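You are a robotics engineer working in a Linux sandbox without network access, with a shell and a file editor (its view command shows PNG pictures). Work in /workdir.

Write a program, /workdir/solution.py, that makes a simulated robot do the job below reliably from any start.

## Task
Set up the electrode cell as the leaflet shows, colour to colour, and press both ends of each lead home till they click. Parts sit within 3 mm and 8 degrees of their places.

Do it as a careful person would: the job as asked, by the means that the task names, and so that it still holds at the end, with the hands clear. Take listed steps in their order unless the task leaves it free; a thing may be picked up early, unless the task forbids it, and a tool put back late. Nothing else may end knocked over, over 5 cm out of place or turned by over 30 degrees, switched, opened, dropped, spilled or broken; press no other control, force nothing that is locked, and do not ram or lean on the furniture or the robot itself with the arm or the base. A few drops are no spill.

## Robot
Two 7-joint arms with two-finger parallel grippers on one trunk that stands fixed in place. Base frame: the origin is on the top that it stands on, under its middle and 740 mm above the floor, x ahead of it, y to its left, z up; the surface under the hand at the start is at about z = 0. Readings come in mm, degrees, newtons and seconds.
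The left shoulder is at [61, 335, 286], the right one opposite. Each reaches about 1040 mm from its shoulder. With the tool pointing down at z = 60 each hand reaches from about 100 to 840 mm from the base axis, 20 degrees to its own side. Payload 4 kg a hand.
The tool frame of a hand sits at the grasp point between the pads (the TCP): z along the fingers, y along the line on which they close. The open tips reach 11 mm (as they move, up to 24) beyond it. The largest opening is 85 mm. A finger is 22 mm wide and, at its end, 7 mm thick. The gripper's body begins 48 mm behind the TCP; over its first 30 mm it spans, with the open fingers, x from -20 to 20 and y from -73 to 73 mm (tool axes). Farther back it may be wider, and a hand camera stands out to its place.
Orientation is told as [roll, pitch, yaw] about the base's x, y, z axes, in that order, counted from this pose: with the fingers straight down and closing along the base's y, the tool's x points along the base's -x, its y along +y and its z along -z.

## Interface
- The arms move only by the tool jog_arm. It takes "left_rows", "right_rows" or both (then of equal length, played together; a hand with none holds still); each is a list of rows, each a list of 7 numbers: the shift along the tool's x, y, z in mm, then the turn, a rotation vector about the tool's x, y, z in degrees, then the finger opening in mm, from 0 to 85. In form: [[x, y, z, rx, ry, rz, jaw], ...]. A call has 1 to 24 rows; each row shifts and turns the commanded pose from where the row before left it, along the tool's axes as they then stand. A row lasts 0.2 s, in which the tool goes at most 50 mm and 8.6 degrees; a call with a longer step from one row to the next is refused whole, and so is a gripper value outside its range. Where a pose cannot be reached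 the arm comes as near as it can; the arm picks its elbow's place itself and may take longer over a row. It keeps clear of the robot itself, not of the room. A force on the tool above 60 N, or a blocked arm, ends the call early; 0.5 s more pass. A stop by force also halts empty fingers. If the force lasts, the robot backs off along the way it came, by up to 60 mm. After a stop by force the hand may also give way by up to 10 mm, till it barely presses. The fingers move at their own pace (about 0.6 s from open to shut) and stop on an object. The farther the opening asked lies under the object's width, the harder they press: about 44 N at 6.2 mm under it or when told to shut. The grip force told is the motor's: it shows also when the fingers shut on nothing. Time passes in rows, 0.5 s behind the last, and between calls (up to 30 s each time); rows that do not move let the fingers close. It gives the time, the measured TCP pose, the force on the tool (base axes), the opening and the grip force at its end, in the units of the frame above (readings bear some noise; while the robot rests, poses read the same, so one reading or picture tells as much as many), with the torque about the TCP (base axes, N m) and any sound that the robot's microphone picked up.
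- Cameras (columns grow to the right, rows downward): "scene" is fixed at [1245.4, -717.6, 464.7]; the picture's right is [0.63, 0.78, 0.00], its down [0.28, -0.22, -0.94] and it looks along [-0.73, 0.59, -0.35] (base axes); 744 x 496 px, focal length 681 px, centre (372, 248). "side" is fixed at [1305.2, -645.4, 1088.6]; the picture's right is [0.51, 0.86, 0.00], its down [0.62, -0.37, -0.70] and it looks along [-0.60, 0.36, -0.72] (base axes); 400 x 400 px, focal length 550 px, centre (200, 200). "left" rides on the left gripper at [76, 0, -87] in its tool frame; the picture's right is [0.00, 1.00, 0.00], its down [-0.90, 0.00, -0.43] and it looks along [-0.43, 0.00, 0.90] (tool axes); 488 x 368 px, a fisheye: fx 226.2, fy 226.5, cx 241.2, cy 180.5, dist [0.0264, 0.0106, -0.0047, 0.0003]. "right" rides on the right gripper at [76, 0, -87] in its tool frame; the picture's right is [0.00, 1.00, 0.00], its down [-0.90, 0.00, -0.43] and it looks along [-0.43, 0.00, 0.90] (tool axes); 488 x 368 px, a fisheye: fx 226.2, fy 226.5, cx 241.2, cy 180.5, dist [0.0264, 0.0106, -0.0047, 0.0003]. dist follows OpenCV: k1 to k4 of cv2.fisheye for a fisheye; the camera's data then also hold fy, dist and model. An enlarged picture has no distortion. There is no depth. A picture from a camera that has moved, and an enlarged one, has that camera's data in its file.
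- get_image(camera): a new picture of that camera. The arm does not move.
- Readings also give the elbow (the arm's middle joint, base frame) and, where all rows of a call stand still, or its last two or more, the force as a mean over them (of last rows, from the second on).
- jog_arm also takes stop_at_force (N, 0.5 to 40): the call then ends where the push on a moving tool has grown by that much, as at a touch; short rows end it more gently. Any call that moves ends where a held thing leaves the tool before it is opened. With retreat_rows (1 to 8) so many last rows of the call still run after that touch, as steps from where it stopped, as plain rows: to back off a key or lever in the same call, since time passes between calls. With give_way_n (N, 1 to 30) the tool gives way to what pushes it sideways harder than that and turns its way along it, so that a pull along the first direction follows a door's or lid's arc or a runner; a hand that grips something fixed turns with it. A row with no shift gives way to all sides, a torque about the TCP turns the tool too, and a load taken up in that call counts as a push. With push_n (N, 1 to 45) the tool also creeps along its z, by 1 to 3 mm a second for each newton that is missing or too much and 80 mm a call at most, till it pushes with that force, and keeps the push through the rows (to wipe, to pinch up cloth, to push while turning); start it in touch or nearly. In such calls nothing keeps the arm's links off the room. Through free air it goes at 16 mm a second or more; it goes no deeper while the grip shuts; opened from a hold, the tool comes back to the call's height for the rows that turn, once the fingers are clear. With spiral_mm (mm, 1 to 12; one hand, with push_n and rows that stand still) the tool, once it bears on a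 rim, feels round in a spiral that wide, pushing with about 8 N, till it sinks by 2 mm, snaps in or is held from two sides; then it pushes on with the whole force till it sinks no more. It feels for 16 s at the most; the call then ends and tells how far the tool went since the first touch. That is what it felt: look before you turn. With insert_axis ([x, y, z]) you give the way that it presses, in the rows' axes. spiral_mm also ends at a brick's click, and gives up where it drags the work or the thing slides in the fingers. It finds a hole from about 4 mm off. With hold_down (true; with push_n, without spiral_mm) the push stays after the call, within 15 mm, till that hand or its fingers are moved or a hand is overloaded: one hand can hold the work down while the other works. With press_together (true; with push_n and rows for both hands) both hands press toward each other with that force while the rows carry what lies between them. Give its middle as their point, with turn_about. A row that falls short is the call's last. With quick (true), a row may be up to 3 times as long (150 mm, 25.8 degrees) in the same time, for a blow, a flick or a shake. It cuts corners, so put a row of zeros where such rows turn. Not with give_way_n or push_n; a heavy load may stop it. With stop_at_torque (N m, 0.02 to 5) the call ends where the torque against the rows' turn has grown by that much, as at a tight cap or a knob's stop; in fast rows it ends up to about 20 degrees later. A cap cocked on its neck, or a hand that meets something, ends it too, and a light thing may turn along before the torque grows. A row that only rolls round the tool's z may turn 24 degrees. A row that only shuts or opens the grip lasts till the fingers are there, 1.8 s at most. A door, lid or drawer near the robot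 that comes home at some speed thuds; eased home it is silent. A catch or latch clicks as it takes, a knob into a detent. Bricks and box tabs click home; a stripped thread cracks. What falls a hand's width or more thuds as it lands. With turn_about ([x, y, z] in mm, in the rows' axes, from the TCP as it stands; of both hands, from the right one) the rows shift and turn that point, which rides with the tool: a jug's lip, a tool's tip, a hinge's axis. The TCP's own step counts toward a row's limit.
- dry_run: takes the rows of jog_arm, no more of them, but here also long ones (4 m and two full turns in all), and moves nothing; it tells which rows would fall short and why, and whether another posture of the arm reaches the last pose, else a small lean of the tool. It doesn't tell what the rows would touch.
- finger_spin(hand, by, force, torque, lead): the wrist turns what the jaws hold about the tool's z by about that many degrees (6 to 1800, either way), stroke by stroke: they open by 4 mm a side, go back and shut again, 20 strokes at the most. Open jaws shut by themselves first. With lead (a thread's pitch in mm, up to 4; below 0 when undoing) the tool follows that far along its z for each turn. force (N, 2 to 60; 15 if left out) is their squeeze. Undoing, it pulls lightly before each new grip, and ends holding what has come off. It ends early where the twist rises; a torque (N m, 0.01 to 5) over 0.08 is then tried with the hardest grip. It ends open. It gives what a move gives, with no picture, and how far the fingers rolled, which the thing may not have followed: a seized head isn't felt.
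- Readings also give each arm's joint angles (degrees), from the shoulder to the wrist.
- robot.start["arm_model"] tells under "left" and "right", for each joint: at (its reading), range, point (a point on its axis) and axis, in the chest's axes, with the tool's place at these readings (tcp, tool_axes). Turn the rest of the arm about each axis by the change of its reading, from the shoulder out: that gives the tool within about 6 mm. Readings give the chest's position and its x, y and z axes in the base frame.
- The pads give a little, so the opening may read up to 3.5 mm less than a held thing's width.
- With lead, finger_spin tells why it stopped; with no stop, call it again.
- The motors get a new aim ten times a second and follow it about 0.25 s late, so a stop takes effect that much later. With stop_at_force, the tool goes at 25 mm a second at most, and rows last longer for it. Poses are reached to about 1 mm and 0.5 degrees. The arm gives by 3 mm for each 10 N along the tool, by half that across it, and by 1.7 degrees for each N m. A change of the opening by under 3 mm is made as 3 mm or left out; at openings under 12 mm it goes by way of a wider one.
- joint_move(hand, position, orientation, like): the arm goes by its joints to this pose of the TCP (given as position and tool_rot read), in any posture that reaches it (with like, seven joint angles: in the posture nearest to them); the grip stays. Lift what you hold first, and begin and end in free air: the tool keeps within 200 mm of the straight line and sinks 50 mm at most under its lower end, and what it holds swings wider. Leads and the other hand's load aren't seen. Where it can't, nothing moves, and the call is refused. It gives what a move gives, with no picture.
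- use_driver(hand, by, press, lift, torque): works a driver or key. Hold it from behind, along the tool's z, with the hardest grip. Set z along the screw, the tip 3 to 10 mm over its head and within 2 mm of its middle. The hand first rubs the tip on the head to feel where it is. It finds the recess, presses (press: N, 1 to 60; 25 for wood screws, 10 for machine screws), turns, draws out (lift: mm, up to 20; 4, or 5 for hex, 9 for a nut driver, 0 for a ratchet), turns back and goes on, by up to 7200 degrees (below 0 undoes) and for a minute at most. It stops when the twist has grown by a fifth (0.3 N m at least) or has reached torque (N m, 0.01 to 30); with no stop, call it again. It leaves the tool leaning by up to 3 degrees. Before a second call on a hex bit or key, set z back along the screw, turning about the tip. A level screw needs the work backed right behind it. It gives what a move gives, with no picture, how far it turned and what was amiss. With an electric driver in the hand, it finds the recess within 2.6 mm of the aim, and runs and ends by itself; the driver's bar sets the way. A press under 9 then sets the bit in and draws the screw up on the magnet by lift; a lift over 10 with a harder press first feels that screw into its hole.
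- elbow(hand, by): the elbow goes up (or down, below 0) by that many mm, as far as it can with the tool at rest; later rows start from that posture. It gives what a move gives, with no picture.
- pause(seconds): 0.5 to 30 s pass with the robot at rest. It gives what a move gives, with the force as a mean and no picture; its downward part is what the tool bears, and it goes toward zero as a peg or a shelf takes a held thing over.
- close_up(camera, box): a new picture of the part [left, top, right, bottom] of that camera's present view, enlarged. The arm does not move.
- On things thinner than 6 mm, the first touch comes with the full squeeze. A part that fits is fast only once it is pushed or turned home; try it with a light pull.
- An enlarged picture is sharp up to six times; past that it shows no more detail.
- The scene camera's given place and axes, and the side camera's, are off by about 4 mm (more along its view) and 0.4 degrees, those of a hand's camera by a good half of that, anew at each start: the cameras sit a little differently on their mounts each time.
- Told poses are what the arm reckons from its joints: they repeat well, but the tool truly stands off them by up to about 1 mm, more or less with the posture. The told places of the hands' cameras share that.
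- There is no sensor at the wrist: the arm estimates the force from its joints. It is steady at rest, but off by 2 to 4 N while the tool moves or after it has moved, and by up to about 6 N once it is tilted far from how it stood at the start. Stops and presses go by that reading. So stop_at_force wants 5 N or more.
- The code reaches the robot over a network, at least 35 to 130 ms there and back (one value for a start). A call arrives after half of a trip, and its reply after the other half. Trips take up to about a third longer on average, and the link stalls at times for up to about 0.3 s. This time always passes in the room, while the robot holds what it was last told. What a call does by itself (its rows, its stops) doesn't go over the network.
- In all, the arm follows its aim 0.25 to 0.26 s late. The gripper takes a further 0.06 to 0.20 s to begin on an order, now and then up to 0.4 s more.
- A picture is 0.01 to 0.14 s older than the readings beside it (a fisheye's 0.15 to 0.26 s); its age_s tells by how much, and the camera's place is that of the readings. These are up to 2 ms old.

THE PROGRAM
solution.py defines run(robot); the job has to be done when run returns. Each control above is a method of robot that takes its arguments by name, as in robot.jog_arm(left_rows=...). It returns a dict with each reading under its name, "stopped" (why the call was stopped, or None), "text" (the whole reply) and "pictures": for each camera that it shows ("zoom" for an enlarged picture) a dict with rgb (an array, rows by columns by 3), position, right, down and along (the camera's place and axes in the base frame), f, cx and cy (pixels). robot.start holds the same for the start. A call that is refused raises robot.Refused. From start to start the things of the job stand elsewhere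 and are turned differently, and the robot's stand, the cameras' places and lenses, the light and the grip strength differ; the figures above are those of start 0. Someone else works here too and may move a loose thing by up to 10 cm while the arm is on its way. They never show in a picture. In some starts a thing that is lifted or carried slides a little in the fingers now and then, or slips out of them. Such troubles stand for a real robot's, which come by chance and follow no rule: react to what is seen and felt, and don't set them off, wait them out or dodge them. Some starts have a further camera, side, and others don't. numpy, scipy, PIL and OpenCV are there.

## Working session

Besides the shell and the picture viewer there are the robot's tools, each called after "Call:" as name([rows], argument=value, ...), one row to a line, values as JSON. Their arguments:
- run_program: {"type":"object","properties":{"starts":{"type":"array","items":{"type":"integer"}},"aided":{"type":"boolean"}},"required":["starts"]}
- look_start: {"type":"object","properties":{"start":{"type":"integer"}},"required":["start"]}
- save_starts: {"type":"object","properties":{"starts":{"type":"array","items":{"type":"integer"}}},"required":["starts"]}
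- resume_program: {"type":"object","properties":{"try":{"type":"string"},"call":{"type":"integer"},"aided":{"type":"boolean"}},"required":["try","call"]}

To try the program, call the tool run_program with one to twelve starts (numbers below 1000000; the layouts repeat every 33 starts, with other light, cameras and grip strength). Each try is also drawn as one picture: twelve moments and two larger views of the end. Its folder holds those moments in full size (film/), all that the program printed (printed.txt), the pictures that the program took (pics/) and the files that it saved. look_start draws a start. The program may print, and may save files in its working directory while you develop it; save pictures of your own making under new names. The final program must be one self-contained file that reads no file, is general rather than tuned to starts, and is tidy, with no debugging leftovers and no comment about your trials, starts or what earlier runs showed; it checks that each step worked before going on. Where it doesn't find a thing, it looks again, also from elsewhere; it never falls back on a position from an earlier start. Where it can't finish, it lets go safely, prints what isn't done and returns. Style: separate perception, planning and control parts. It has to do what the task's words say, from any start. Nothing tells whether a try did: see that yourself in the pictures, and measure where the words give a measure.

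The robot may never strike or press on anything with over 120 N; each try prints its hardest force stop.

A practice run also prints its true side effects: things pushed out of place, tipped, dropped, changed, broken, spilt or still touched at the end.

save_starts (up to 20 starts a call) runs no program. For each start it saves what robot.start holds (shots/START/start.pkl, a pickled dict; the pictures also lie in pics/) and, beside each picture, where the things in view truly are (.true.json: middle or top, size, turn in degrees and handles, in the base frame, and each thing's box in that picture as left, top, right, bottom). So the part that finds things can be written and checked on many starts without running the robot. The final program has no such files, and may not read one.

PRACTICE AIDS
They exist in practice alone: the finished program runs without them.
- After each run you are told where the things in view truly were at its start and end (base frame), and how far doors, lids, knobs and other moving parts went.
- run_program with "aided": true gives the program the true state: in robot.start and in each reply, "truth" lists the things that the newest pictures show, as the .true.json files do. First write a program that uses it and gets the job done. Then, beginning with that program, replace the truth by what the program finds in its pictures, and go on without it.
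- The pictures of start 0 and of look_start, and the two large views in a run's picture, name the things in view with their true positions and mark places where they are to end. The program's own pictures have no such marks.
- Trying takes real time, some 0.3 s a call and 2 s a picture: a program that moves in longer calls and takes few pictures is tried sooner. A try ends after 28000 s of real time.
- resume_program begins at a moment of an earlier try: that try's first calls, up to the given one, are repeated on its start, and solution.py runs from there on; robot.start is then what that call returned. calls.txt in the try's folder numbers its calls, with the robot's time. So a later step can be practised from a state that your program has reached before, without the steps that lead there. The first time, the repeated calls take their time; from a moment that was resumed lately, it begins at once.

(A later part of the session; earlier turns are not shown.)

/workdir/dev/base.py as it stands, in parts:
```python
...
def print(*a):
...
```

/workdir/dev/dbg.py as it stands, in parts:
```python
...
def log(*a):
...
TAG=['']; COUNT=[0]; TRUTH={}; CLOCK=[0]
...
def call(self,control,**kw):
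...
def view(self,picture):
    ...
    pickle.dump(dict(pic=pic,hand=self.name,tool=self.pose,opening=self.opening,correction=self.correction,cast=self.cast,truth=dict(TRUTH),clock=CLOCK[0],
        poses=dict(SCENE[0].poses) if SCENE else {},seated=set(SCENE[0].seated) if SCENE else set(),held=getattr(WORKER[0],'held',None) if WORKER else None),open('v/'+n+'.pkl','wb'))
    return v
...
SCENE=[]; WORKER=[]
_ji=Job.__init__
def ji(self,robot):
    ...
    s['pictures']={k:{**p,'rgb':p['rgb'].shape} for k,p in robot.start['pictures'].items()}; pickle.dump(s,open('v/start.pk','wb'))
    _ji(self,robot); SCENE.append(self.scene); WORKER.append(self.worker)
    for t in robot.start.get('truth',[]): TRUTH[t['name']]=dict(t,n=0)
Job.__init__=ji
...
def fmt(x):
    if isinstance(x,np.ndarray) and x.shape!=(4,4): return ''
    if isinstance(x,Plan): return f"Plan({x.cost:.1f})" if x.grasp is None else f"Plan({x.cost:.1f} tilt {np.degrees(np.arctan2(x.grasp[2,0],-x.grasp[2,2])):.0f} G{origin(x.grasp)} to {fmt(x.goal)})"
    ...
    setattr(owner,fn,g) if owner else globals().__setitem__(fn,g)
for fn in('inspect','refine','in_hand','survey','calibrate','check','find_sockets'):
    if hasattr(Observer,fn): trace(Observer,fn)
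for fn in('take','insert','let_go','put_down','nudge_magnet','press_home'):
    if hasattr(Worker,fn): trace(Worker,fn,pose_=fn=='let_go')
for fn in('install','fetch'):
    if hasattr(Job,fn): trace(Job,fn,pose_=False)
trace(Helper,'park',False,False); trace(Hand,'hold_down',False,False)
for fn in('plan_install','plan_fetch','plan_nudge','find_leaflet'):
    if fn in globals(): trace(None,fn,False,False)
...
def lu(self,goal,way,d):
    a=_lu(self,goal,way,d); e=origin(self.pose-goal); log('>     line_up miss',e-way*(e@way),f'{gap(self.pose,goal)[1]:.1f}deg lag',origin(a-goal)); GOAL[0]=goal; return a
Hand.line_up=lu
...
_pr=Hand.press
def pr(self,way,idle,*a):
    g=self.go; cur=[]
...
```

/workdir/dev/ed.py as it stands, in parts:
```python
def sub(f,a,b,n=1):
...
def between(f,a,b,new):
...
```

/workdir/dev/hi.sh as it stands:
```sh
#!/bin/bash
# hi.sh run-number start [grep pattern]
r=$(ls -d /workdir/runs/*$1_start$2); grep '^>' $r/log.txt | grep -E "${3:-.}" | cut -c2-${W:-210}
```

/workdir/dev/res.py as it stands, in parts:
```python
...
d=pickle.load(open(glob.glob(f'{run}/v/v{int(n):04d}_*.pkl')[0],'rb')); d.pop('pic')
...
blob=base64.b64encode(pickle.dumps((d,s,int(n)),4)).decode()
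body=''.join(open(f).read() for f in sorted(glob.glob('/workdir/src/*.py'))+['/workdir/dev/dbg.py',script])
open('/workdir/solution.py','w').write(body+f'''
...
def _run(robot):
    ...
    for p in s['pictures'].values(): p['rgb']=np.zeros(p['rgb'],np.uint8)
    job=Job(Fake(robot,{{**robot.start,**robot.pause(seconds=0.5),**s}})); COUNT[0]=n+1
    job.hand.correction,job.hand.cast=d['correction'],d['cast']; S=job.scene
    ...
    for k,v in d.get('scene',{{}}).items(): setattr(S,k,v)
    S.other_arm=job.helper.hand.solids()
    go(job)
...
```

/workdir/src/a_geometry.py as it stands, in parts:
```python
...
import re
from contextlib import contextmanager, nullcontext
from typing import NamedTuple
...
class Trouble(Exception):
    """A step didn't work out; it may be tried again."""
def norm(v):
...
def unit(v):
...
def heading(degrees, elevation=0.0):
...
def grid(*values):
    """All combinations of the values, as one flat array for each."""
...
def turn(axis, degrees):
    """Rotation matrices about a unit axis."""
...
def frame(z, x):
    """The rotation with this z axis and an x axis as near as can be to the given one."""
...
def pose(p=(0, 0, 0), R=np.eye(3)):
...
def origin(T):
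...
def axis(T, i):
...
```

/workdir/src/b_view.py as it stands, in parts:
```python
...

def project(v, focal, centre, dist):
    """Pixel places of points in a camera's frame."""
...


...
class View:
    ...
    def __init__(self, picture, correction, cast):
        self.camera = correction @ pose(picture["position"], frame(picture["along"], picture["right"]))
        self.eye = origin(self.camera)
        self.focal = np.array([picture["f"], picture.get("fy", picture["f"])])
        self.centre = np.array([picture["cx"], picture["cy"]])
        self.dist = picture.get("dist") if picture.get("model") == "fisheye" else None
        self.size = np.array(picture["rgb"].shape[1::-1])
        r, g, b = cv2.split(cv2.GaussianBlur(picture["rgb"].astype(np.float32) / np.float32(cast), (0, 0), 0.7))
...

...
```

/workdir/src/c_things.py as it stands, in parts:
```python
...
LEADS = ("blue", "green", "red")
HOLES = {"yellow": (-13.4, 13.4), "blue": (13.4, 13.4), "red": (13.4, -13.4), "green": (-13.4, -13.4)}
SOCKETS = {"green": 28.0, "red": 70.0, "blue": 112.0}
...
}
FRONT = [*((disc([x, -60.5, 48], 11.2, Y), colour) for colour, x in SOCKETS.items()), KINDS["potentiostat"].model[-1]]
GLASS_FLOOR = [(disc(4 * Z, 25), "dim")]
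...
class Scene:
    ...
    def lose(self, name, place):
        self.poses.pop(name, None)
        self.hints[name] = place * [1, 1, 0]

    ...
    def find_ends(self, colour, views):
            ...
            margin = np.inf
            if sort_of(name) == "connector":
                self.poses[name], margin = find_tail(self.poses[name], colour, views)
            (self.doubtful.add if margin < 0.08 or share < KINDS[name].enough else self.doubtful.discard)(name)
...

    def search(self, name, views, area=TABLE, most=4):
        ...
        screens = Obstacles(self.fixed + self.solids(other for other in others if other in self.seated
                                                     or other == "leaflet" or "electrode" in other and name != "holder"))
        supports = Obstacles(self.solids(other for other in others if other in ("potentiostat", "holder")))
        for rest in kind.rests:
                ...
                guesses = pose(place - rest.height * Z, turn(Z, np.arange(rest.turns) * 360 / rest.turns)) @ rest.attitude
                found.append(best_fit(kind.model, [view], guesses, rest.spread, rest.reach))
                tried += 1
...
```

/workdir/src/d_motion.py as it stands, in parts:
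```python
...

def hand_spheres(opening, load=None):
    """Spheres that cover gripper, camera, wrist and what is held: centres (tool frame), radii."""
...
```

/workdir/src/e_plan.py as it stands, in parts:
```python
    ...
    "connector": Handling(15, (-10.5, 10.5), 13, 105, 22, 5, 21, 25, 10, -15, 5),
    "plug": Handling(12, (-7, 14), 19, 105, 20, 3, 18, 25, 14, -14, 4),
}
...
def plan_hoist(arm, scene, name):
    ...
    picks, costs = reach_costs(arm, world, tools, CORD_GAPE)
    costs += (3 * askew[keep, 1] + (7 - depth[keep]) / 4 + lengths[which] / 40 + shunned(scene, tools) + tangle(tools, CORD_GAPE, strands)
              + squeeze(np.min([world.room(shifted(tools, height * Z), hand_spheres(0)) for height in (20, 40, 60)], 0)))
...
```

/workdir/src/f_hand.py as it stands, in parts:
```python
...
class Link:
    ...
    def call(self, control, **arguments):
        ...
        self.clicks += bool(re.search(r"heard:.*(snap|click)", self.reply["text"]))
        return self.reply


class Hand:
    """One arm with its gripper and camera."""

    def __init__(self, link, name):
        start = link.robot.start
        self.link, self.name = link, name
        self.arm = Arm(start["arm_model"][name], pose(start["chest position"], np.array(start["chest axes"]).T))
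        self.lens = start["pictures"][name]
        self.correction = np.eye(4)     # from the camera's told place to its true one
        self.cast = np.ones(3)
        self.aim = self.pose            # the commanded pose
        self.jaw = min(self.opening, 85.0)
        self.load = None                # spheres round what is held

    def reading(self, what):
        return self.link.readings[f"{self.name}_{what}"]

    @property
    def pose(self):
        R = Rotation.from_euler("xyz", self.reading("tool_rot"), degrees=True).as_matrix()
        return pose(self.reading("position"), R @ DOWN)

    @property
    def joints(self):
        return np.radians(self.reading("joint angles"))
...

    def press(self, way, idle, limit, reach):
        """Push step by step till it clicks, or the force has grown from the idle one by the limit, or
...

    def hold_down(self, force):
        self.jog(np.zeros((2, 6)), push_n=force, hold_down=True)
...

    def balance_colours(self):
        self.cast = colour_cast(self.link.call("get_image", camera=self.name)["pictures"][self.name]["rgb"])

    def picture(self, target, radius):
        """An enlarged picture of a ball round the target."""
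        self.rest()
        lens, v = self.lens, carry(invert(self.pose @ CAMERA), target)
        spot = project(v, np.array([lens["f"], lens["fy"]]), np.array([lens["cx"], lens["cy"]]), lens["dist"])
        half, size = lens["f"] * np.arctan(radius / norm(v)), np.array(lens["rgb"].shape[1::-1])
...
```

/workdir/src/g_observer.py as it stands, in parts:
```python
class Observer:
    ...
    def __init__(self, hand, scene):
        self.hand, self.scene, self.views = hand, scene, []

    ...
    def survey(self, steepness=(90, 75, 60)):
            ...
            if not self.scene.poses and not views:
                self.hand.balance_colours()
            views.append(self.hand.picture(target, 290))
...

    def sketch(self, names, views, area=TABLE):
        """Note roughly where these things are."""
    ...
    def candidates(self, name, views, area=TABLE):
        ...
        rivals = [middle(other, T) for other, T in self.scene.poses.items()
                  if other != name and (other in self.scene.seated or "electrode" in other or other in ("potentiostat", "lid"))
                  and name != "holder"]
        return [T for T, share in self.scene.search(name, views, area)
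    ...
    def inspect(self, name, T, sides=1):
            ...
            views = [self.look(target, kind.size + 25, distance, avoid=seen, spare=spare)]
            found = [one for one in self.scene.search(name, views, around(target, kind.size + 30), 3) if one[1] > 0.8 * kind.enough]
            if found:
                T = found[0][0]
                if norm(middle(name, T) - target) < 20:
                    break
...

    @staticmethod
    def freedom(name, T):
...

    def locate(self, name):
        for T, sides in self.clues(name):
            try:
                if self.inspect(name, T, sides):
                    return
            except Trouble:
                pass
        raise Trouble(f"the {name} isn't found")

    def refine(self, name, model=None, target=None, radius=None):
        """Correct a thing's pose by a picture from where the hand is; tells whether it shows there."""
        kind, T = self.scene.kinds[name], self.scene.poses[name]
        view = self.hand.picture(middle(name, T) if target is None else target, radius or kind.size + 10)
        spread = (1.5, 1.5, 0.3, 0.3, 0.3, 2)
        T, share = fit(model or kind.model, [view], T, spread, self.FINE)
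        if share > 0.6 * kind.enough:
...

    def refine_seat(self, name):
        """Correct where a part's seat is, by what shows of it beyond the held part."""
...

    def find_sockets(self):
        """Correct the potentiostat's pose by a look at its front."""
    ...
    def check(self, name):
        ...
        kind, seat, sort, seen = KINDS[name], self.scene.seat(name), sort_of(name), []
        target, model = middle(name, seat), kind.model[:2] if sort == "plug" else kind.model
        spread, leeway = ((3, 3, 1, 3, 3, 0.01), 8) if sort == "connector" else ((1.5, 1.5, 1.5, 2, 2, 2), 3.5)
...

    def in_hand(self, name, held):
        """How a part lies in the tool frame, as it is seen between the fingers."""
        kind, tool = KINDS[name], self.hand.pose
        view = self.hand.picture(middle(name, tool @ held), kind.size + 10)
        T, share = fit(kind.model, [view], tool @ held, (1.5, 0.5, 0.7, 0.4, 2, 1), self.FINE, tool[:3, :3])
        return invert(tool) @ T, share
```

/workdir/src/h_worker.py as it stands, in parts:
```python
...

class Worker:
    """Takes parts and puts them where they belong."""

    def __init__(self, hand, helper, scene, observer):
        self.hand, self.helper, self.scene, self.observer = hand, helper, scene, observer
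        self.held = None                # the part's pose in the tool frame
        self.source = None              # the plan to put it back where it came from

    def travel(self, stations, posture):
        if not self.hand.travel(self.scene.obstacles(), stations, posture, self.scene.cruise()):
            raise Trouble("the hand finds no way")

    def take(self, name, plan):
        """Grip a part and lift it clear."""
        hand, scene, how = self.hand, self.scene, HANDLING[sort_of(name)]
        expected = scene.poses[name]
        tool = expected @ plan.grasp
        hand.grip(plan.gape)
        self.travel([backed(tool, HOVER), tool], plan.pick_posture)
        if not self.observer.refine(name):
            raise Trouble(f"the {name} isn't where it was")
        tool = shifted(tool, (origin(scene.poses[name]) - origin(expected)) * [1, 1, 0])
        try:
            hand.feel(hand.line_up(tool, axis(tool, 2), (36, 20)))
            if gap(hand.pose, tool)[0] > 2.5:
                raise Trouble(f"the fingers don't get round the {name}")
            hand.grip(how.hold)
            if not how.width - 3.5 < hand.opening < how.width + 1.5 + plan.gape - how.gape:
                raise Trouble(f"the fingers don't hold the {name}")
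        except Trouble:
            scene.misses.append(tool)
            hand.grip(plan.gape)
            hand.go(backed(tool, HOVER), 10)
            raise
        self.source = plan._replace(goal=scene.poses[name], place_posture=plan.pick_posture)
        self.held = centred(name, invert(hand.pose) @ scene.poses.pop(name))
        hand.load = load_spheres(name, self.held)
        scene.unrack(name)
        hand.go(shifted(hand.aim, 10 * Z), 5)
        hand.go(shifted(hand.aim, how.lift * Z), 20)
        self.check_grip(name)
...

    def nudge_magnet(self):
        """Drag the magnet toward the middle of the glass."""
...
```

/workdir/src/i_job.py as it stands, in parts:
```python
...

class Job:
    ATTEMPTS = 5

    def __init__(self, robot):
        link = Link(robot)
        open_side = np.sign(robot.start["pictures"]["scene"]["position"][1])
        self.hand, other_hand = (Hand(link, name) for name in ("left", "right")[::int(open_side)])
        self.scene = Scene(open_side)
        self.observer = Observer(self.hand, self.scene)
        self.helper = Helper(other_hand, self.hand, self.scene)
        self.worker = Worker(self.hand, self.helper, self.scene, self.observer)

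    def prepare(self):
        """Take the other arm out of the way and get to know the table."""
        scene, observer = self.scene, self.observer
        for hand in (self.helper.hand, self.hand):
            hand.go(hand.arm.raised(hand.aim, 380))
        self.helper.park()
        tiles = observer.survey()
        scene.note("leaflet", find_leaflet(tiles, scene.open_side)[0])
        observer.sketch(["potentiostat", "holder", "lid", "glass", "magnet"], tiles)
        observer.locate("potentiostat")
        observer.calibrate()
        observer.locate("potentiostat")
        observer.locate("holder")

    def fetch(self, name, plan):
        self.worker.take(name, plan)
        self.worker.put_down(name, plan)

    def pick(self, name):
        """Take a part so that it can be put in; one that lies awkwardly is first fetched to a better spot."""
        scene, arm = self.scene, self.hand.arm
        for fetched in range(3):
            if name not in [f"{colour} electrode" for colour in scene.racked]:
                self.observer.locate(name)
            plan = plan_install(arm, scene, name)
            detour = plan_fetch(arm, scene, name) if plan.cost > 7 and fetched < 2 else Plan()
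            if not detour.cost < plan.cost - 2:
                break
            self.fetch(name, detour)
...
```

```bash
cd /workdir; python - <<'E'
exec(open('/workdir/dev/ed.py').read())
sub('src/e_plan.py','lengths[which] / 40','lengths[which] / 30')
sub('src/e_plan.py','3, 18, 25, 14, -14, 4)','3, 18, 25, 14, -14, 5)')
sub('src/a_geometry.py','contextmanager, nullcontext','contextmanager, nullcontext, suppress')
f='src/b_view.py'
sub(f,'''def project(v, focal''','''def optics(picture):
    """Focal lengths, centre and fisheye distortion of the camera that took a picture."""
    return (np.array([picture["f"], picture.get("fy", picture["f"])]), np.array([picture["cx"], picture["cy"]]),
            picture["dist"] if picture.get("model") == "fisheye" else None)


def camera_pose(picture):
    return pose(picture["position"], frame(picture["along"], picture["right"]))


def project(v, focal''')
sub(f,'correction @ pose(picture["position"], frame(picture["along"], picture["right"]))','correction @ camera_pose(picture)')
between(f,'        self.focal = np','        self.size = ','        self.focal, self.centre, self.dist = optics(picture)\n')
f='src/c_things.py'
sub(f,'''        self.poses.pop(name, None)
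        self.hints''','''        if name not in ("potentiostat", "holder"):        # those stay in the way till they are found
            self.poses.pop(name, None)
        self.hints''')
sub(f,'''FRONT = [*((disc([x, -60.5, 48], 11.2, Y), colour) for colour, x in SOCKETS.items()), KINDS["potentiostat"].model[-1]]''',
'''RINGS = {colour: (disc([x, -60.5, 48], 11.2, Y), colour) for colour, x in SOCKETS.items()}
FRONT = [*RINGS.values(), KINDS["potentiostat"].model[-1]]''')
f='src/f_hand.py'
sub(f,'''        return self.reply


class Hand''','''        return self.reply

    def colour_cast(self, camera):
        return colour_cast(self.call("get_image", camera=camera)["pictures"][camera]["rgb"])

    def close_up(self, camera, place, radius):
        """An enlarged picture of a ball round a place, which is given in the camera's frame."""
        lens = self.robot.start["pictures"][camera]
        half, size = lens["f"] * np.arctan(radius / norm(place)), np.array(lens["rgb"].shape[1::-1])
        spot = np.clip(project(place, *optics(lens)), min(half, 60), size - min(half, 60))
        corners = np.r_[np.maximum(spot - half, 0), np.minimum(spot + half, size)]
        return self.call("close_up", camera=camera, box=[int(round(c)) for c in corners])["pictures"]["zoom"]


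class SceneCamera:
    """The fixed camera, which sees from the side what a hand's camera sees from above."""

    def __init__(self, link):
        self.link, self.told = link, camera_pose(link.robot.start["pictures"]["scene"])
        self.correction, self.cast = np.eye(4), link.colour_cast("scene")

    def picture(self, target, radius):
        picture = self.link.close_up("scene", carry(invert(self.correction @ self.told), target), radius)
        return View(picture, self.correction, self.cast)


class Hand''')
sub(f,'''        self.lens = start["pictures"][name]
''','')
between(f,'    def press(self','    def hold_down','''    def press(self, goal, way, idle, limit):
        """Push on toward a goal step by step till it clicks, or the force has grown from the idle one by
        the limit, or the tool is well past the goal. Tells whether the limit was reached."""
        clicks = self.link.clicks
        for _ in range(40):
            push = (idle - self.force) @ way
            if self.link.clicks > clicks or push > limit or origin(self.pose - goal) @ way > 5:
                break
            sideways = self.force - idle + way * push
            self.go(shifted(self.aim, 2 * way + unit(sideways) * np.clip(norm(sideways) / 8 - 0.4, 0, 0.8)))
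        return push > limit

''')
between(f,'    def balance_colours',None,'''    def picture(self, target, radius):
        """An enlarged picture of a ball round the target."""
        self.rest()
        return self.view(self.link.close_up(self.name, carry(invert(self.pose @ CAMERA), target), radius))
''')
f='src/g_observer.py'
sub(f,'''        self.hand, self.scene, self.views = hand, scene, []''','''        self.hand, self.scene, self.scene_camera = hand, scene, SceneCamera(hand.link)''')
sub(f,'self.hand.balance_colours()','self.hand.cast = self.hand.link.colour_cast(self.hand.name)')
sub(f,'''    def sketch(self''','''    def align_scene_camera(self):
        """Move the scene camera so that it sees the potentiostat where the hand's camera does."""
        camera, T = self.scene_camera, self.scene.poses["potentiostat"]
        view = camera.picture(carry(T, [70, -30, 60]), 110)
        guesses = T @ pose(block([-8, 0, 8], [0], [-8, 0, 8]))
        found, share = best_fit(FRONT, [view], guesses, (6, 6, 6, 0.01, 0.01, 0.01), 10)
        if share > 0.25:
            camera.correction = pose(origin(T - found)) @ camera.correction

    def sketch(self''')
sub(f,'''(other in self.scene.seated or "electrode" in other or other in ("potentiostat", "lid"))
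                  and name != "holder"]''','''name != "holder"
                  and (other in self.scene.seated or "electrode" in other or other in ("potentiostat", "lid"))]''')
sub(f,'''            found = [one for one in self.scene.search(name, views, around(target, kind.size + 30), 3) if one[1] > 0.8 * kind.enough]
            if found:
                T = found[0][0]
''','''            found, share = max([fit(kind.model, views, T, self.freedom(name, T), (5.0, 4.0, *self.FINE)),
                                *self.scene.search(name, views, around(target, kind.size + 30), 3)], key=lambda one: one[1])
            if share > 0.8 * kind.enough:
                T = found
''')
between(f,'''        if sort_of(name) == "connector":
            T, margin''','    @staticmethod','''        if share > kind.enough:
            self.scene.note(name, T)
        return share > kind.enough

    def inspect_end(self, name, place):
        """Look round a place from three sides and note the cables there; and the end of a lead, if it is there."""
        scene = self.scene
        bulky = scene.solids(["potentiostat", "holder", "leaflet", "glass", "lid"])
        for _ in range(2):
            views, screens = [], []
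            for steepness in ((75, 90, 60, 45), (60, 75, 45), (60, 75, 45)):
                with suppress(Trouble) if len(views) == 2 else nullcontext():
                    views.append(self.look(place, 110, 250, steepness, avoid=[view.eye - place for view in views], spare=30))
                    screens.append(Obstacles(bulky + placed(self.hand.pose, [FINGERS]), -np.inf))
            scene.cables = {colour: coloured_places(colour, views, screens) for colour in LEADS}
            if name not in scene.find_ends(colour_of(name), views):
                return False
            place, aimed_at = origin(scene.poses[name]), place
            if norm(place - aimed_at) < 45:
                break
        return True

''')
between(f,'    def locate(','    def refine(','''    def locate(self, name):
        tried = []
        for T, sides in self.clues(name):
            with suppress(Trouble):
                if sort_of(name) not in TAILS:
                    if self.inspect(name, T, sides):
                        return
                elif sum(norm(origin(T) - place) < 30 for place in tried) < sides - 1 + (sides == 1):
                    tried.append(origin(T))
                    if self.inspect_end(name, origin(T)):
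                        return
        raise Trouble(f"the {name} isn't found")

''')
sub(f,'''    def refine(self, name, model=None, target=None''','''    def refine(self, name, target=None''')
sub(f,'fit(model or kind.model','fit(kind.model')
between(f,'    def refine_seat','    def find_sockets','''    def misaim(self, name, held):
        """How far the hand has to move beyond the plan for the held part to meet its seat, going by
        pictures that show both."""
        scene, sort, host, tool = self.scene, sort_of(name), SEATS[name][0], self.hand.pose
        how, host_pose = HANDLING[sort], scene.poses[host]
        mouth, tip = carry(scene.seat(name), how.mouth * Z), (how.mouth - how.entry) * Z
        if sort == "electrode":
            self.refine(host, mouth, 45)
            return origin(scene.poses[host] - host_pose)
        if sort not in TAILS:
            return np.zeros(3)
        model = [RINGS[colour_of(name)]] if sort == "plug" else KINDS[host].model
        weights, pulls = np.eye(3) / 2.0 ** 2, np.zeros(3)
        for camera in (self.hand, self.scene_camera):
            view = camera.picture(mouth + 12 * axis(scene.seat(name), 2), 45)
            found, share = fit(model, [view], host_pose, (2, 2, 2, 0.01, 0.01, 0.01), (4.0, *self.FINE), count=80)
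            shift, error = origin(found - host_pose), 0.4
            if camera is self.hand and share < 0.35:
                shift, error = np.zeros(3), 1.2
            elif camera is not self.hand:
                guess = shifted(tool @ held, shift)
                part, part_share = fit(KINDS[name].model, [view], guess, (1.5, 1.5, 1.5, 0.3, 3, 0.3), self.FINE, tool[:3, :3])
                shift, error = carry(guess, tip) - carry(part, tip), 0.4 if share > 0.3 and part_share > 0.12 else np.inf
            weight = (np.eye(3) - np.outer(unit(mouth - view.eye), unit(mouth - view.eye))) / error ** 2
            weights, pulls = weights + weight, pulls + weight @ shift
        return np.linalg.solve(weights, pulls)

''')
sub(f,'''        target, model = middle(name, seat),''','''        if sort == "connector" and name in self.scene.poses and abs(self.scene.poses[name][2, 2]) > 0.7:
            seat = pose(origin(seat), frame(axis(seat, 2), axis(self.scene.poses[name], 0)))
        target, model = middle(name, seat),''')
between(f,'    def in_hand',None,'''    def in_hand(self, name, held):
        """How a part lies in the tool frame, as it is seen between the fingers. It may have slid or swung in them."""
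        kind, tool = KINDS[name], self.hand.pose
        view = self.hand.picture(middle(name, tool @ held), kind.size + 15)
        T, share = fit(kind.model, [view], tool @ held, (1.5, 0.5, 0.7, 0.4, 2, 1), self.FINE, tool[:3, :3])
        x, z, swing = grid([-5, 0, 5], [-5, 0, 5], [-40, -20, 0, 20, 40])
        pads = pose((tip_reach(self.hand.opening) - 5) * Z)
        guesses = tool @ pads @ pose(np.c_[x, 0 * x, z], turn(Y, swing)) @ invert(pads) @ held
        other, other_share = best_fit(kind.model, [view], guesses, (3, 0.5, 3, 0.4, 10, 1), 4, tool[:3, :3])
        return invert(tool) @ (other if other_share > share + 0.15 else T)
''')
sub('src/d_motion.py','def hand_spheres','FINGERS = box([-14, 14], [-60, 60], [-60, 26])          # where they may be, in the tool frame\n\n\ndef hand_spheres')
f='src/h_worker.py'
between(f,'class Worker:','    def nudge_magnet','''class Worker:
    """Takes parts and puts them where they belong."""

    def __init__(self, hand, helper, scene, observer):
        self.hand, self.helper, self.scene, self.observer = hand, helper, scene, observer
        self.held = None                # the part's pose in the tool frame
        self.source = None              # the tool pose and the posture at which it was taken

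    def travel(self, stations, posture):
        if not self.hand.travel(self.scene.obstacles(), stations, posture, self.scene.cruise()):
            raise Trouble("the hand finds no way")

    @contextmanager
    def gripping(self, tool, gape):
        """Come the last of the way to a pose with open fingers; should the grip go wrong, open and back out."""
        hand = self.hand
        try:
            hand.feel(hand.line_up(tool, axis(tool, 2), (36, 20)))
            if gap(hand.pose, tool)[0] > 2.5:
                raise Trouble("something is under the fingers")
            yield
        except Trouble:
            self.scene.misses.append(tool)
            if hand.jaw < gape:
                hand.feel(tool)
                hand.grip(gape)
            hand.go(backed(tool, HOVER), 10)
            raise

    def lift(self, height):
        """Go straight up, unless what is held is caught on something."""
        top = shifted(self.hand.aim, height * Z)
        if not any(self.hand.feel(top, 5, 12) for _ in range(2)):
            raise Trouble("the load is caught")

    def take(self, name, plan):
        """Grip a part and lift it clear."""
        hand, scene, how = self.hand, self.scene, HANDLING[sort_of(name)]
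        expected = scene.poses[name]
        tool = expected @ plan.grasp
        hand.grip(plan.gape)
        self.travel([backed(tool, HOVER), tool], plan.pick_posture)
        if not self.observer.refine(name):
            scene.misses.append(tool)
            raise Trouble(f"the {name} isn't where it was")
        tool = shifted(tool, (origin(scene.poses[name]) - origin(expected)) * [1, 1, 0])
        with self.gripping(tool, plan.gape):
            hand.grip(how.hold)
            if not how.width - 3.5 < hand.opening < how.width + 1.5 + plan.gape - how.gape:
                raise Trouble(f"the fingers don't hold the {name}")
            held = centred(name, invert(hand.pose) @ scene.poses[name])
            self.lift(how.lift + 10)
        self.held, self.source, hand.load = held, (tool, plan.pick_posture), load_spheres(name, held)
        del scene.poses[name]
        scene.unrack(name)
        self.check_grip(name)

    def holds(self, name):
        """Whether the part is in the fingers; if it has slipped out, it is taken to lie below them."""
        how = HANDLING[sort_of(name)]
        if self.held is not None and self.hand.opening < (how.width + how.hold) / 2 - 0.5:
            self.scene.lose(name, origin(self.hand.pose @ self.held))
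            self.held = self.hand.load = None
        return self.held is not None

    def check_grip(self, name):
        if not self.holds(name):
            raise Trouble(f"the {name} has slipped out")

    def let_go(self, name, opening):
        hand = self.hand
        self.scene.poses[name] = hand.pose @ self.held
        hand.grip(opening)
        self.held = hand.load = None
        if name == "magnet":
            hand.rest()
            hand.grip(12)
        hand.go(backed(hand.aim, 20), 7)
        hand.go(backed(hand.aim, 30))

    def put_down(self, name, tool, posture):
        """Carry the held part to a free spot, where the tool has this pose, and leave it there."""
        hand, lift = self.hand, HANDLING[sort_of(name)].lift
        self.travel([shifted(tool, (lift + 10) * Z), tool], posture)
        self.check_grip(name)
        with suppress(Trouble):                           # a part that has swung in the fingers touches early
            hand.feel(shifted(hand.line_up(tool, -Z, (lift + 4, lift)), -1.5 * Z), 2)
        hand.ease(-Z)
        self.let_go(name, hand.opening + 12)

    def put_back(self, name):
        """Leave the part where it was taken from; if there is no way there, below the hand."""
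        with suppress(Trouble):
            if self.holds(name):
                self.put_down(name, *self.source)
        if self.holds(name):
            self.hand.feel(shifted(self.hand.aim, (self.source[0][2, 3] - self.hand.aim[2, 3]) * Z), 5)
            self.let_go(name, self.hand.opening + 12)

    def fetch(self, name, plan):
        self.take(name, plan)
        self.put_down(name, plan.goal @ invert(self.held), plan.place_posture)

    def hoist(self, name, plan):
        """Lift an end of a lead by its cable, and lay it out elsewhere."""
        hand, scene = self.hand, self.scene
        hand.grip(CORD_GAPE)
        self.travel([backed(plan.tool, HOVER), plan.tool], plan.pick_posture)
        with self.gripping(plan.tool, CORD_GAPE):
            hand.grip(0)
            self.lift(50)
        try:
            self.travel([hand.arm.raised(hand.aim, plan.hang + 50)], hand.joints)
            hand.load = np.array([[*(hand.aim[2, :3] * -depth + 20 * Z), 15] for depth in np.arange(15, plan.hang - 15, 20)])
            self.travel([plan.touchdown, plan.release], plan.place_posture)
            hand.rest(1.5)
            hand.feel(plan.release, 5, 10)
        finally:
            scene.lose(name, origin(hand.pose) + origin(plan.touchdown - plan.release) * 0.7)
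            hand.load = None
            hand.grip(30)
            hand.go(backed(hand.aim, 50), 15)

    def present(self, name, plan):
        """Carry the held part to just before its seat. Gives the tool pose at which it is in there, and the way in."""
        how = HANDLING[sort_of(name)]
        for _ in range(3):
            tool, way = plan.goal @ invert(self.held), -axis(plan.goal, 2)
            self.travel([shifted(tool, -(how.entry + STANDOFF) * way), tool], plan.place_posture)
            self.check_grip(name)
            before, self.held = self.held, self.observer.in_hand(name, self.held)
            self.hand.load = load_spheres(name, self.held)
            if np.less(gap(before, self.held), (4, 6)).all():
                return plan.goal @ invert(self.held), way
            plan = plan_seat(self.hand.arm, self.scene, name, invert(self.held), self.hand.joints)
            if plan.cost == np.inf:
                break
        raise Trouble(f"the {name} has moved in the fingers")

    def steadied(self, name, advance):
        return self.helper.holding(advance) if sort_of(name) == "plug" else nullcontext()

    def insert(self, name, plan):
        """Carry the held part to its seat, put it in and let go. Tells whether it clicked."""
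        hand, how, host = self.hand, HANDLING[sort_of(name)], SEATS[name][0]
        tool, way = self.present(name, plan)
        start, clicks = hand.aim, hand.link.clicks
        with self.steadied(name, origin(tool - start)):
            try:
                tool = shifted(tool, self.observer.misaim(name, self.held))
                (self.mate if how.catch else self.push_in)(name, tool, way)
            except Trouble:
                hand.go(start, 5)
                raise
            self.let_go(name, how.leave)
        return hand.link.clicks > clicks

    def push_in(self, name, tool, way):
        """Take the tool along the way to the pose at which the held part is in its seat."""
        hand, how = self.hand, HANDLING[sort_of(name)]
        home = hand.line_up(tool, way, (how.entry + 9, how.entry + 3))
        if name == "magnet":
            hand.feel(home, 2)
        else:
            hand.feel(shifted(home, 4 * way), 2)
            if origin(tool - hand.pose) @ way > 2:
                hand.seek(way)
            hand.ease(way)
        if origin(tool - hand.pose) @ way > 2.5:
            raise Trouble(f"the {name} doesn't go in")

    def mate(self, name, tool, way):
        """Find the seat of the held end by light touches round where it is expected, and push it home."""
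        hand, how, clicks = self.hand, HANDLING[sort_of(name)], self.hand.link.clicks
        for touch in range(8):
            goal = shifted(tool, frame(way, X + Z) @ heading(137.5 * touch) * 1.15 * np.sqrt(touch))
            hand.go(shifted(goal, -(how.entry + 13) * way), 5)
            hand.go(shifted(hand.line_up(goal, way, (how.entry + 8, how.entry + 3)), -(how.entry + 1) * way))
            idle = hand.force
            hand.press(goal, way, idle, 8)
            self.check_grip(name)
            if origin(goal - hand.pose) @ way < (how.entry + how.catch) / 2 - 1.5 or hand.link.clicks > clicks:
                if hand.link.clicks == clicks:
                    hand.press(goal, way, idle, 30)
                hand.rest()
                return hand.ease(way)
            hand.go(shifted(hand.aim, -10 * way), 5)
        raise Trouble(f"the {name} doesn't go in")

    def press_home(self, name):
        """Press on an end that is in its seat; tells whether it clicked, or is as far in as it goes."""
        hand, way, clicks = self.hand, -axis(self.scene.seat(name), 2), self.hand.link.clicks
        gape, hold = (18, 7) if sort_of(name) == "plug" else (0, 0)
        hand.grip(gape)
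        for tool, posture in plan_press(hand.arm, self.scene, name):
            start = shifted(tool, -5 * way)
            if hand.travel(self.scene.obstacles(), [backed(start, HOVER), start], posture, self.scene.cruise()):
                with self.steadied(name, origin(tool - hand.pose)):
                    with self.gripping(start, gape):
                        hand.grip(hold)
                    firm = hand.press(shifted(tool, 6 * way), way, hand.force, 32)
                    hand.rest()
                    hand.go(shifted(hand.pose, -4 * way), 5)
                    hand.grip(gape)
                    hand.go(backed(hand.aim, HOVER), 10)
                return firm or hand.link.clicks > clicks
        return False

''')
sub(f,'how, host = self.hand, HANDLING[sort_of(name)], SEATS[name][0]','how = self.hand, HANDLING[sort_of(name)]')
f='src/i_job.py'
between(f,'class Job:',None,'''class Job:
    ATTEMPTS = 6

    def __init__(self, robot):
        link = Link(robot)
        open_side = np.sign(robot.start["pictures"]["scene"]["position"][1])
        self.hand, other_hand = (Hand(link, name) for name in ("left", "right")[::int(open_side)])
        self.scene = Scene(open_side)
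        self.observer = Observer(self.hand, self.scene)
        self.helper = Helper(other_hand, self.hand, self.scene)
        self.worker = Worker(self.hand, self.helper, self.scene, self.observer)

    def prepare(self):
        """Take the other arm out of the way and get to know the table."""
        scene, observer = self.scene, self.observer
        for hand in (self.helper.hand, self.hand):
            hand.go(hand.arm.raised(hand.aim, 380))
        self.helper.park()
        tiles = observer.survey()
        scene.note("leaflet", find_leaflet(tiles, scene.open_side)[0])
        observer.sketch(["potentiostat", "holder", "lid", "glass", "magnet", *PLUGS, *CONNECTORS], tiles)
        observer.locate("potentiostat")
        observer.calibrate()
        observer.locate("potentiostat")
        observer.align_scene_camera()
        observer.locate("holder")

    def pick(self, name):
        """Take a part so that it can be put in; one that lies awkwardly is first moved to a better spot."""
        scene, arm = self.scene, self.hand.arm
        for detours in (3, 2, 1, 0):
            if name not in [f"{colour} electrode" for colour in scene.racked]:
                self.observer.locate(name)
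            plan = Plan() if name in scene.doubtful and detours else plan_install(arm, scene, name)
            fetch = plan_fetch(arm, scene, name) if plan.cost > 7 and detours else Plan()
            least = min(plan.cost, fetch.cost + 2)
            hoist = plan_hoist(arm, scene, name) if least > 12 and detours and sort_of(name) in TAILS else Hoist()
            if hoist.cost + 3 < least:
                self.worker.hoist(name, hoist)
            elif least < plan.cost:
                self.worker.fetch(name, fetch)
            else:
                break
        if plan.cost == np.inf:
            raise Trouble(f"the hand can't get at the {name}")
        self.worker.take(name, plan)
        return plan

    def put_in(self, name, plan):
        """Put the held part in; tells whether it clicked."""
        with suppress(Trouble):
            return self.worker.insert(name, plan)
        self.worker.check_grip(name)
        return self.worker.insert(name, plan)

    def centre_magnet(self):
        for _ in range(8):
            if gap(self.scene.poses["magnet"], self.scene.seat("magnet"))[0] < 1.9:
                return
            self.worker.nudge_magnet()
            if not self.observer.check("magnet"):
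                break
        raise Trouble("the magnet doesn't get to the middle of the glass")

    def attempt(self, name, again):
        """One try at bringing a part to its seat. After a failed one, things may be elsewhere: even in their seats."""
        scene, observer, sort, clicked = self.scene, self.observer, sort_of(name), False
        if sort == "plug":
            observer.find_sockets()
        elif again and name == "glass":
            observer.locate("potentiostat")
        elif again and sort == "electrode" and scene.racked:
            observer.locate("holder")
        if not (again and observer.check(name)):
            clicked = self.put_in(name, self.pick(name))
            if not observer.check(name):
                raise Trouble(f"the {name} isn't in its seat")
        if sort in TAILS and not clicked and not (self.worker.press_home(name) and observer.check(name)):
            raise Trouble(f"the {name} doesn't click")
        if name == "magnet":
            self.centre_magnet()
        scene.seated.add(name)

    def install(self, names, urgency=lambda name: 0, failures=0):
        """Bring parts to their seats, the most urgent first, trying again after each trouble."""
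        failures = dict.fromkeys(names, failures)
        while failures:
            name = min(failures, key=lambda one: (failures[one] // 2, -urgency(one)))
            try:
                self.attempt(name, failures[name] > 0)
                del failures[name]
            except Trouble:
                self.worker.put_back(name)
                failures[name] += 1
                if failures[name] == self.ATTEMPTS:
                    raise

    def distance(self, name, other):
        """How far a part lies, seen from above, from the seat of another."""
        known = name in self.scene.poses
        return norm(origin(self.scene.poses[name] - self.scene.seat(other))[:2]) if known else np.inf

    def plug_urgency(self, name):
        """First come plugs that another would cover; else the cables lie best if the nearest to the cell is first."""
        return -min(70, *(self.distance(name, other) for other in PLUGS if other != name)) - SOCKETS[colour_of(name)] / 100

    def do(self):
        scene = self.scene
        self.prepare()
        for name in SEATS:
            if sort_of(name) not in TAILS:
                self.install([name])
        self.install(CONNECTORS, lambda name: -self.distance(name, name))     # a far lead is dragged across the near ones
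        self.observer.sketch(PLUGS, self.observer.survey())
        self.install(PLUGS, self.plug_urgency)
        for name in ["yellow electrode", *CONNECTORS, *PLUGS]:
            if not self.observer.check(name):
                scene.seated.remove(name)
                self.install([name], failures=1)

    def withdraw(self):
        """Take both hands well clear."""
        with suppress(Trouble):
            self.observer.stand_over(np.array([350, 200 * self.scene.open_side, 0.0]), 520, (90, 75, 60), spare=340)


def run(robot):
    job = Job(robot)
    try:
        job.do()
    except Trouble as trouble:
        print(f"Given up, as {trouble}. Not done:", ", ".join(name for name in SEATS if name not in job.scene.seated))
    job.withdraw()
''')
sub('src/c_things.py','HOLES = {','CONNECTORS, PLUGS = ([f"{colour} {end}" for colour in LEADS] for end in ("connector", "plug"))\nHOLES = {')
# harness
f='dev/dbg.py'
sub(f,"for fn in('inspect','refine',","for fn in('inspect','inspect_end','misaim','align_scene_camera','refine',")
sub(f,"'nudge_magnet','press_home')","'nudge_magnet','press_home','fetch','hoist')")
sub(f,"for fn in('install','fetch'):","for fn in('attempt',):")
sub(f,"'plan_fetch','plan_nudge'","'plan_fetch','plan_hoist','plan_nudge'")
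sub(f,"    if isinstance(x,np.ndarray) and x.shape!=(4,4): return ''","    if isinstance(x,np.ndarray) and x.shape!=(4,4): return str(x) if x.shape==(3,) else ''\n    if isinstance(x,Hoist): return f'Hoist({x.cost:.1f}'+(')' if x.tool is None else f' at {origin(x.tool)} hang {x.hang:.0f} to {origin(x.touchdown)})')")
between(f,"def pr(self","_sk2=","""def pr(self,goal,way,idle,*a):
    g=self.go; cur=[]
    def note(): F=self.force-idle; cur.append(f"{origin(goal-self.pose)@way:.1f}:{-F@way:.0f}"+(f"/{norm(F-way*(F@way)):.0f}" if norm(F-way*(F@way))>4 else '')+('!' if 'heard' in self.link.reply['text'] else ''))
    def go(*a,**k): r=g(*a,**k); note(); return r
    note(); self.go=go; e=origin(self.pose-goal)
    try: r=_pr(self,goal,way,idle,*a)
    finally: del self.go
    log('>     press',e-way*(e@way),' '.join(cur[-9:])); return r
Hand.press=pr
_sp=SceneCamera.picture
def sp(self,target,radius):
    c=self.link.close_up; got=[]; self.link.close_up=lambda *a:(got.append(c(*a)),got[0])[1]
    try: v=_sp(self,target,radius)
    finally: del self.link.close_up
    r=got[0]; pic={k:x for k,x in r.items() if k!='rgb'}; pic['png']=cv2.imencode('.png',r['rgb'][...,::-1],[cv2.IMWRITE_PNG_COMPRESSION,1])[1]; W=WORKER[0]; t=W.hand.pose
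    pickle.dump(dict(pic=pic,hand='scene',tool=t,opening=W.hand.opening,correction=invert(t)@self.correction@t,cast=self.cast,truth=dict(TRUTH),clock=CLOCK[0],poses=dict(SCENE[0].poses),seated=set(SCENE[0].seated),held=W.held),open(f"v/v{COUNT[0]:04d}_far{TAG[0].replace(' ','-')}.pkl",'wb'))
    return v
SceneCamera.picture=sp
_fe=Scene.find_ends
def fe(self,*a):
    r=_fe(self,*a); log('>      ends',r,self.doubtful or '',[len(x) for x in self.cables.values()]); return r
Scene.find_ends=fe
_ph=plan_install
def plan_install(arm,scene,name,_f=_ph):
    if sort_of(name) in TAILS: pickle.dump((scene.__dict__,name),open(f'v/plan{COUNT[0]}.pk','wb'))
    return _f(arm,scene,name)
""")
sub(f,"poses=dict(SCENE[0].poses) if SCENE else {},","far=WORKER[0].observer.scene_camera.correction if WORKER else None,poses=dict(SCENE[0].poses) if SCENE else {},")
sub(f,"log('>     line_up miss',e-way*(e@way),f'{gap(self.pose,goal)[1]:.1f}deg lag',origin(a-goal)); ","")
sub(f,"_ji(self,robot); SCENE.append(self.scene); WORKER.append(self.worker)","_ji(self,robot); SCENE.append(self.scene); WORKER.append(self.worker)\n    pickle.dump(s,open('v/start.pk','wb'))")
sub('dev/res.py',"COUNT[0]=n+1","COUNT[0]=n+2")
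sub('dev/res.py',"    S.other_arm","    if d.get('far') is not None: job.observer.scene_camera.correction=d['far']\n    S.other_arm")
sub('src/g_observer.py','''                elif sum(norm(origin(T) - place) < 30 for place in tried) < sides - 1 + (sides == 1):''','''                elif sum(norm(origin(T) - place) < 30 for place in tried) < (1 if sides < 3 else 2):''')
E
cat > dev/x3.py <<'E'

def go(job):
    S=job.scene; o=job.observer
    for n in list(S.poses):
        if n in CONNECTORS+PLUGS and gap(S.poses[n],S.seat(n))[0]<8: S.seated.add(n)
    o.align_scene_camera()
    left=[n for n in CONNECTORS if n not in S.seated]
    if left: o.sketch([n for n in PLUGS+CONNECTORS if n not in S.seated],o.survey())
    job.install(left, lambda name: -job.distance(name, name))
    left=[n for n in PLUGS if n not in S.seated]
    o.sketch(left,o.survey()); job.install(left, job.plug_urgency)
    for name in ["yellow electrode", *CONNECTORS, *PLUGS]: o.check(name)
    job.withdraw()
E
python dev/res.py 025_12 462 dev/x3.py; python -m pyflakes solution.py 2>&1 | head
```

```text
python3.13: No module named pyflakes
```

Call:
resume_program(try="025_start12", call=462, aided=true)

```text
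start 12: the program ran to its end; ended at 771 s after 52 calls; force stops 0; side effects: none; picture: runs/028_start12/film.png
truly, at the start (base frame, mm): glass cell middle [194.0, -335.0, 30.0], turned -162.0 degrees; stirring magnet middle [673.0, -262.0, 6.0], turned 145.0 degrees; cell lid middle [368.0, -252.0, 11.0], turned -138.0 degrees; green electrode middle [286.0, -105.0, 51.0], turned -20.0 degrees; red electrode middle [211.0, -78.0, 51.0], turned -20.0 degrees; blue electrode middle [324.0, -119.0, 51.0], turned -20.0 degrees; yellow gas tube middle [249.0, -91.0, 52.0], turned -20.0 degrees; green connector middle [598.0, -283.0, 8.0], turned 94.0 degrees; green plug middle [817.0, -333.0, 6.0], turned -95.0 degrees; red connector middle [517.0, -275.0, 7.0], turned 57.0 degrees; red plug middle [849.0, -195.0, 6.0], turned -160.0 degrees; blue connector middle [733.0, -298.0, 8.0], turned 34.0 degrees; blue plug middle [702.0, -14.0, 6.0], turned 111.0 degrees; leaflet middle [485.0, 191.0, 133.0], turned -6.0 degrees; potentiostat middle [530.0, -118.0, 56.0], turned 0.0 degrees; electrode holder middle [268.0, -98.0, 27.0], turned -20.0 degrees
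truly, at the end (base frame, mm): glass cell middle [455.0, -118.0, 65.0], turned 150.0 degrees; stirring magnet middle [455.0, -119.0, 45.0], turned 159.0 degrees; cell lid middle [455.0, -106.0, 98.0], turned 1.0 degrees; green electrode middle [442.0, -132.0, 106.0], turned 19.0 degrees; red electrode middle [469.0, -132.0, 106.0], turned -147.0 degrees; blue electrode middle [469.0, -104.0, 106.0], turned -31.0 degrees; yellow gas tube middle [442.0, -105.0, 107.0], turned -72.0 degrees; green connector middle [439.0, -132.0, 148.0], turned 177.0 degrees; green plug middle [538.0, -228.0, 6.0], turned -161.0 degrees; red connector middle [518.0, -271.0, 7.0], turned 73.0 degrees; red plug middle [847.0, -195.0, 6.0], turned 142.0 degrees; blue connector middle [466.0, -105.0, 148.0], turned -166.0 degrees; blue plug middle [691.0, -128.0, 6.0], turned 168.0 degrees; green lead middle [470.0, -201.0, 66.0]; blue lead middle [556.0, -172.0, 68.0]; potentiostat middle [530.0, -118.0, 56.0], turned 0.0 degrees
EXC PicklingError("Can't pickle <class '<run_path>.Kind'>: import of module '<run_path>' failed")
```

```bash
cd /workdir; W=190 dev/hi.sh 028 12
```

```text
#465 align_scene_camera   
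#477 survey  = [4] 
 sketch blue plug [ 692.5 -133.1    6. ]z[-0.15, -0.99, -0.01]y115.0 true#477 [691, -128, 6] y168 t90
 sketch green plug [ 521.3 -245.9    6. ]z[0.12, -0.99, 0.0]y-120.2 true#477 [521, -242, 8] y-40 t77
 sketch red plug [ 851.6 -196.5    5.9]z[0.92, -0.38, 0.01]y-37.7 true#477 [847, -195, 6] y75 t90
 sketch red connector [ 514.3 -275.6   10.5]z[0.06, 0.01, 1.0]y-0.0 true#477 [517, -273, 7] y71 t90
      ends ['red connector'] {'red connector'} [79, 168, 79]
 #487 inspect_end red connector = True [ 516.3 -276.8    6.9]z[0.94, -0.33, 0.06]y61.7 d[ 2.  -1.2 -3.6] true#487 [517, -273, 7] y71 t90 
 #487 plan_fetch red connector = Plan(9.4 tilt 90 G[-18.8   6.9  -8.5] to [ 520.9 -358.5    7.5]z[0.94, -0.33, 0.0]y70.5) 
      share 0.79
   #492 refine red connector = True [ 516.5 -276.4    6.9]z[0.94, -0.32, 0.06]y62.3 d[ 0.2  0.4 -0. ] true#492 [517, -273, 7] y71 t90 
  #496 take red connector TROUBLE something is under the fingers true#496 [518, -271, 7] y73 t90
 #496 fetch red connector TROUBLE something is under the fingers true#496 [518, -271, 7] y73 t90
#496 attempt red connector TROUBLE something is under the fingers true#496 [518, -271, 7] y73 t90
      share 0.08
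      share 0.10
      share 0.13
 #505 check red connector = False [ 516.5 -276.4    6.9]z[0.94, -0.32, 0.06]y62.3  true#505 [518, -271, 7] y73 t90 
      ends ['red connector']  [91, 186, 78]
 #514 inspect_end red connector = True [ 516.9 -275.3    6.9]z[0.95, -0.3, 0.09]y72.6 d[ 0.5  1.1 -0. ] true#514 [518, -271, 7] y73 t90 
 EXC e 2104, in install
 end cpu 7 clock 771.0
```

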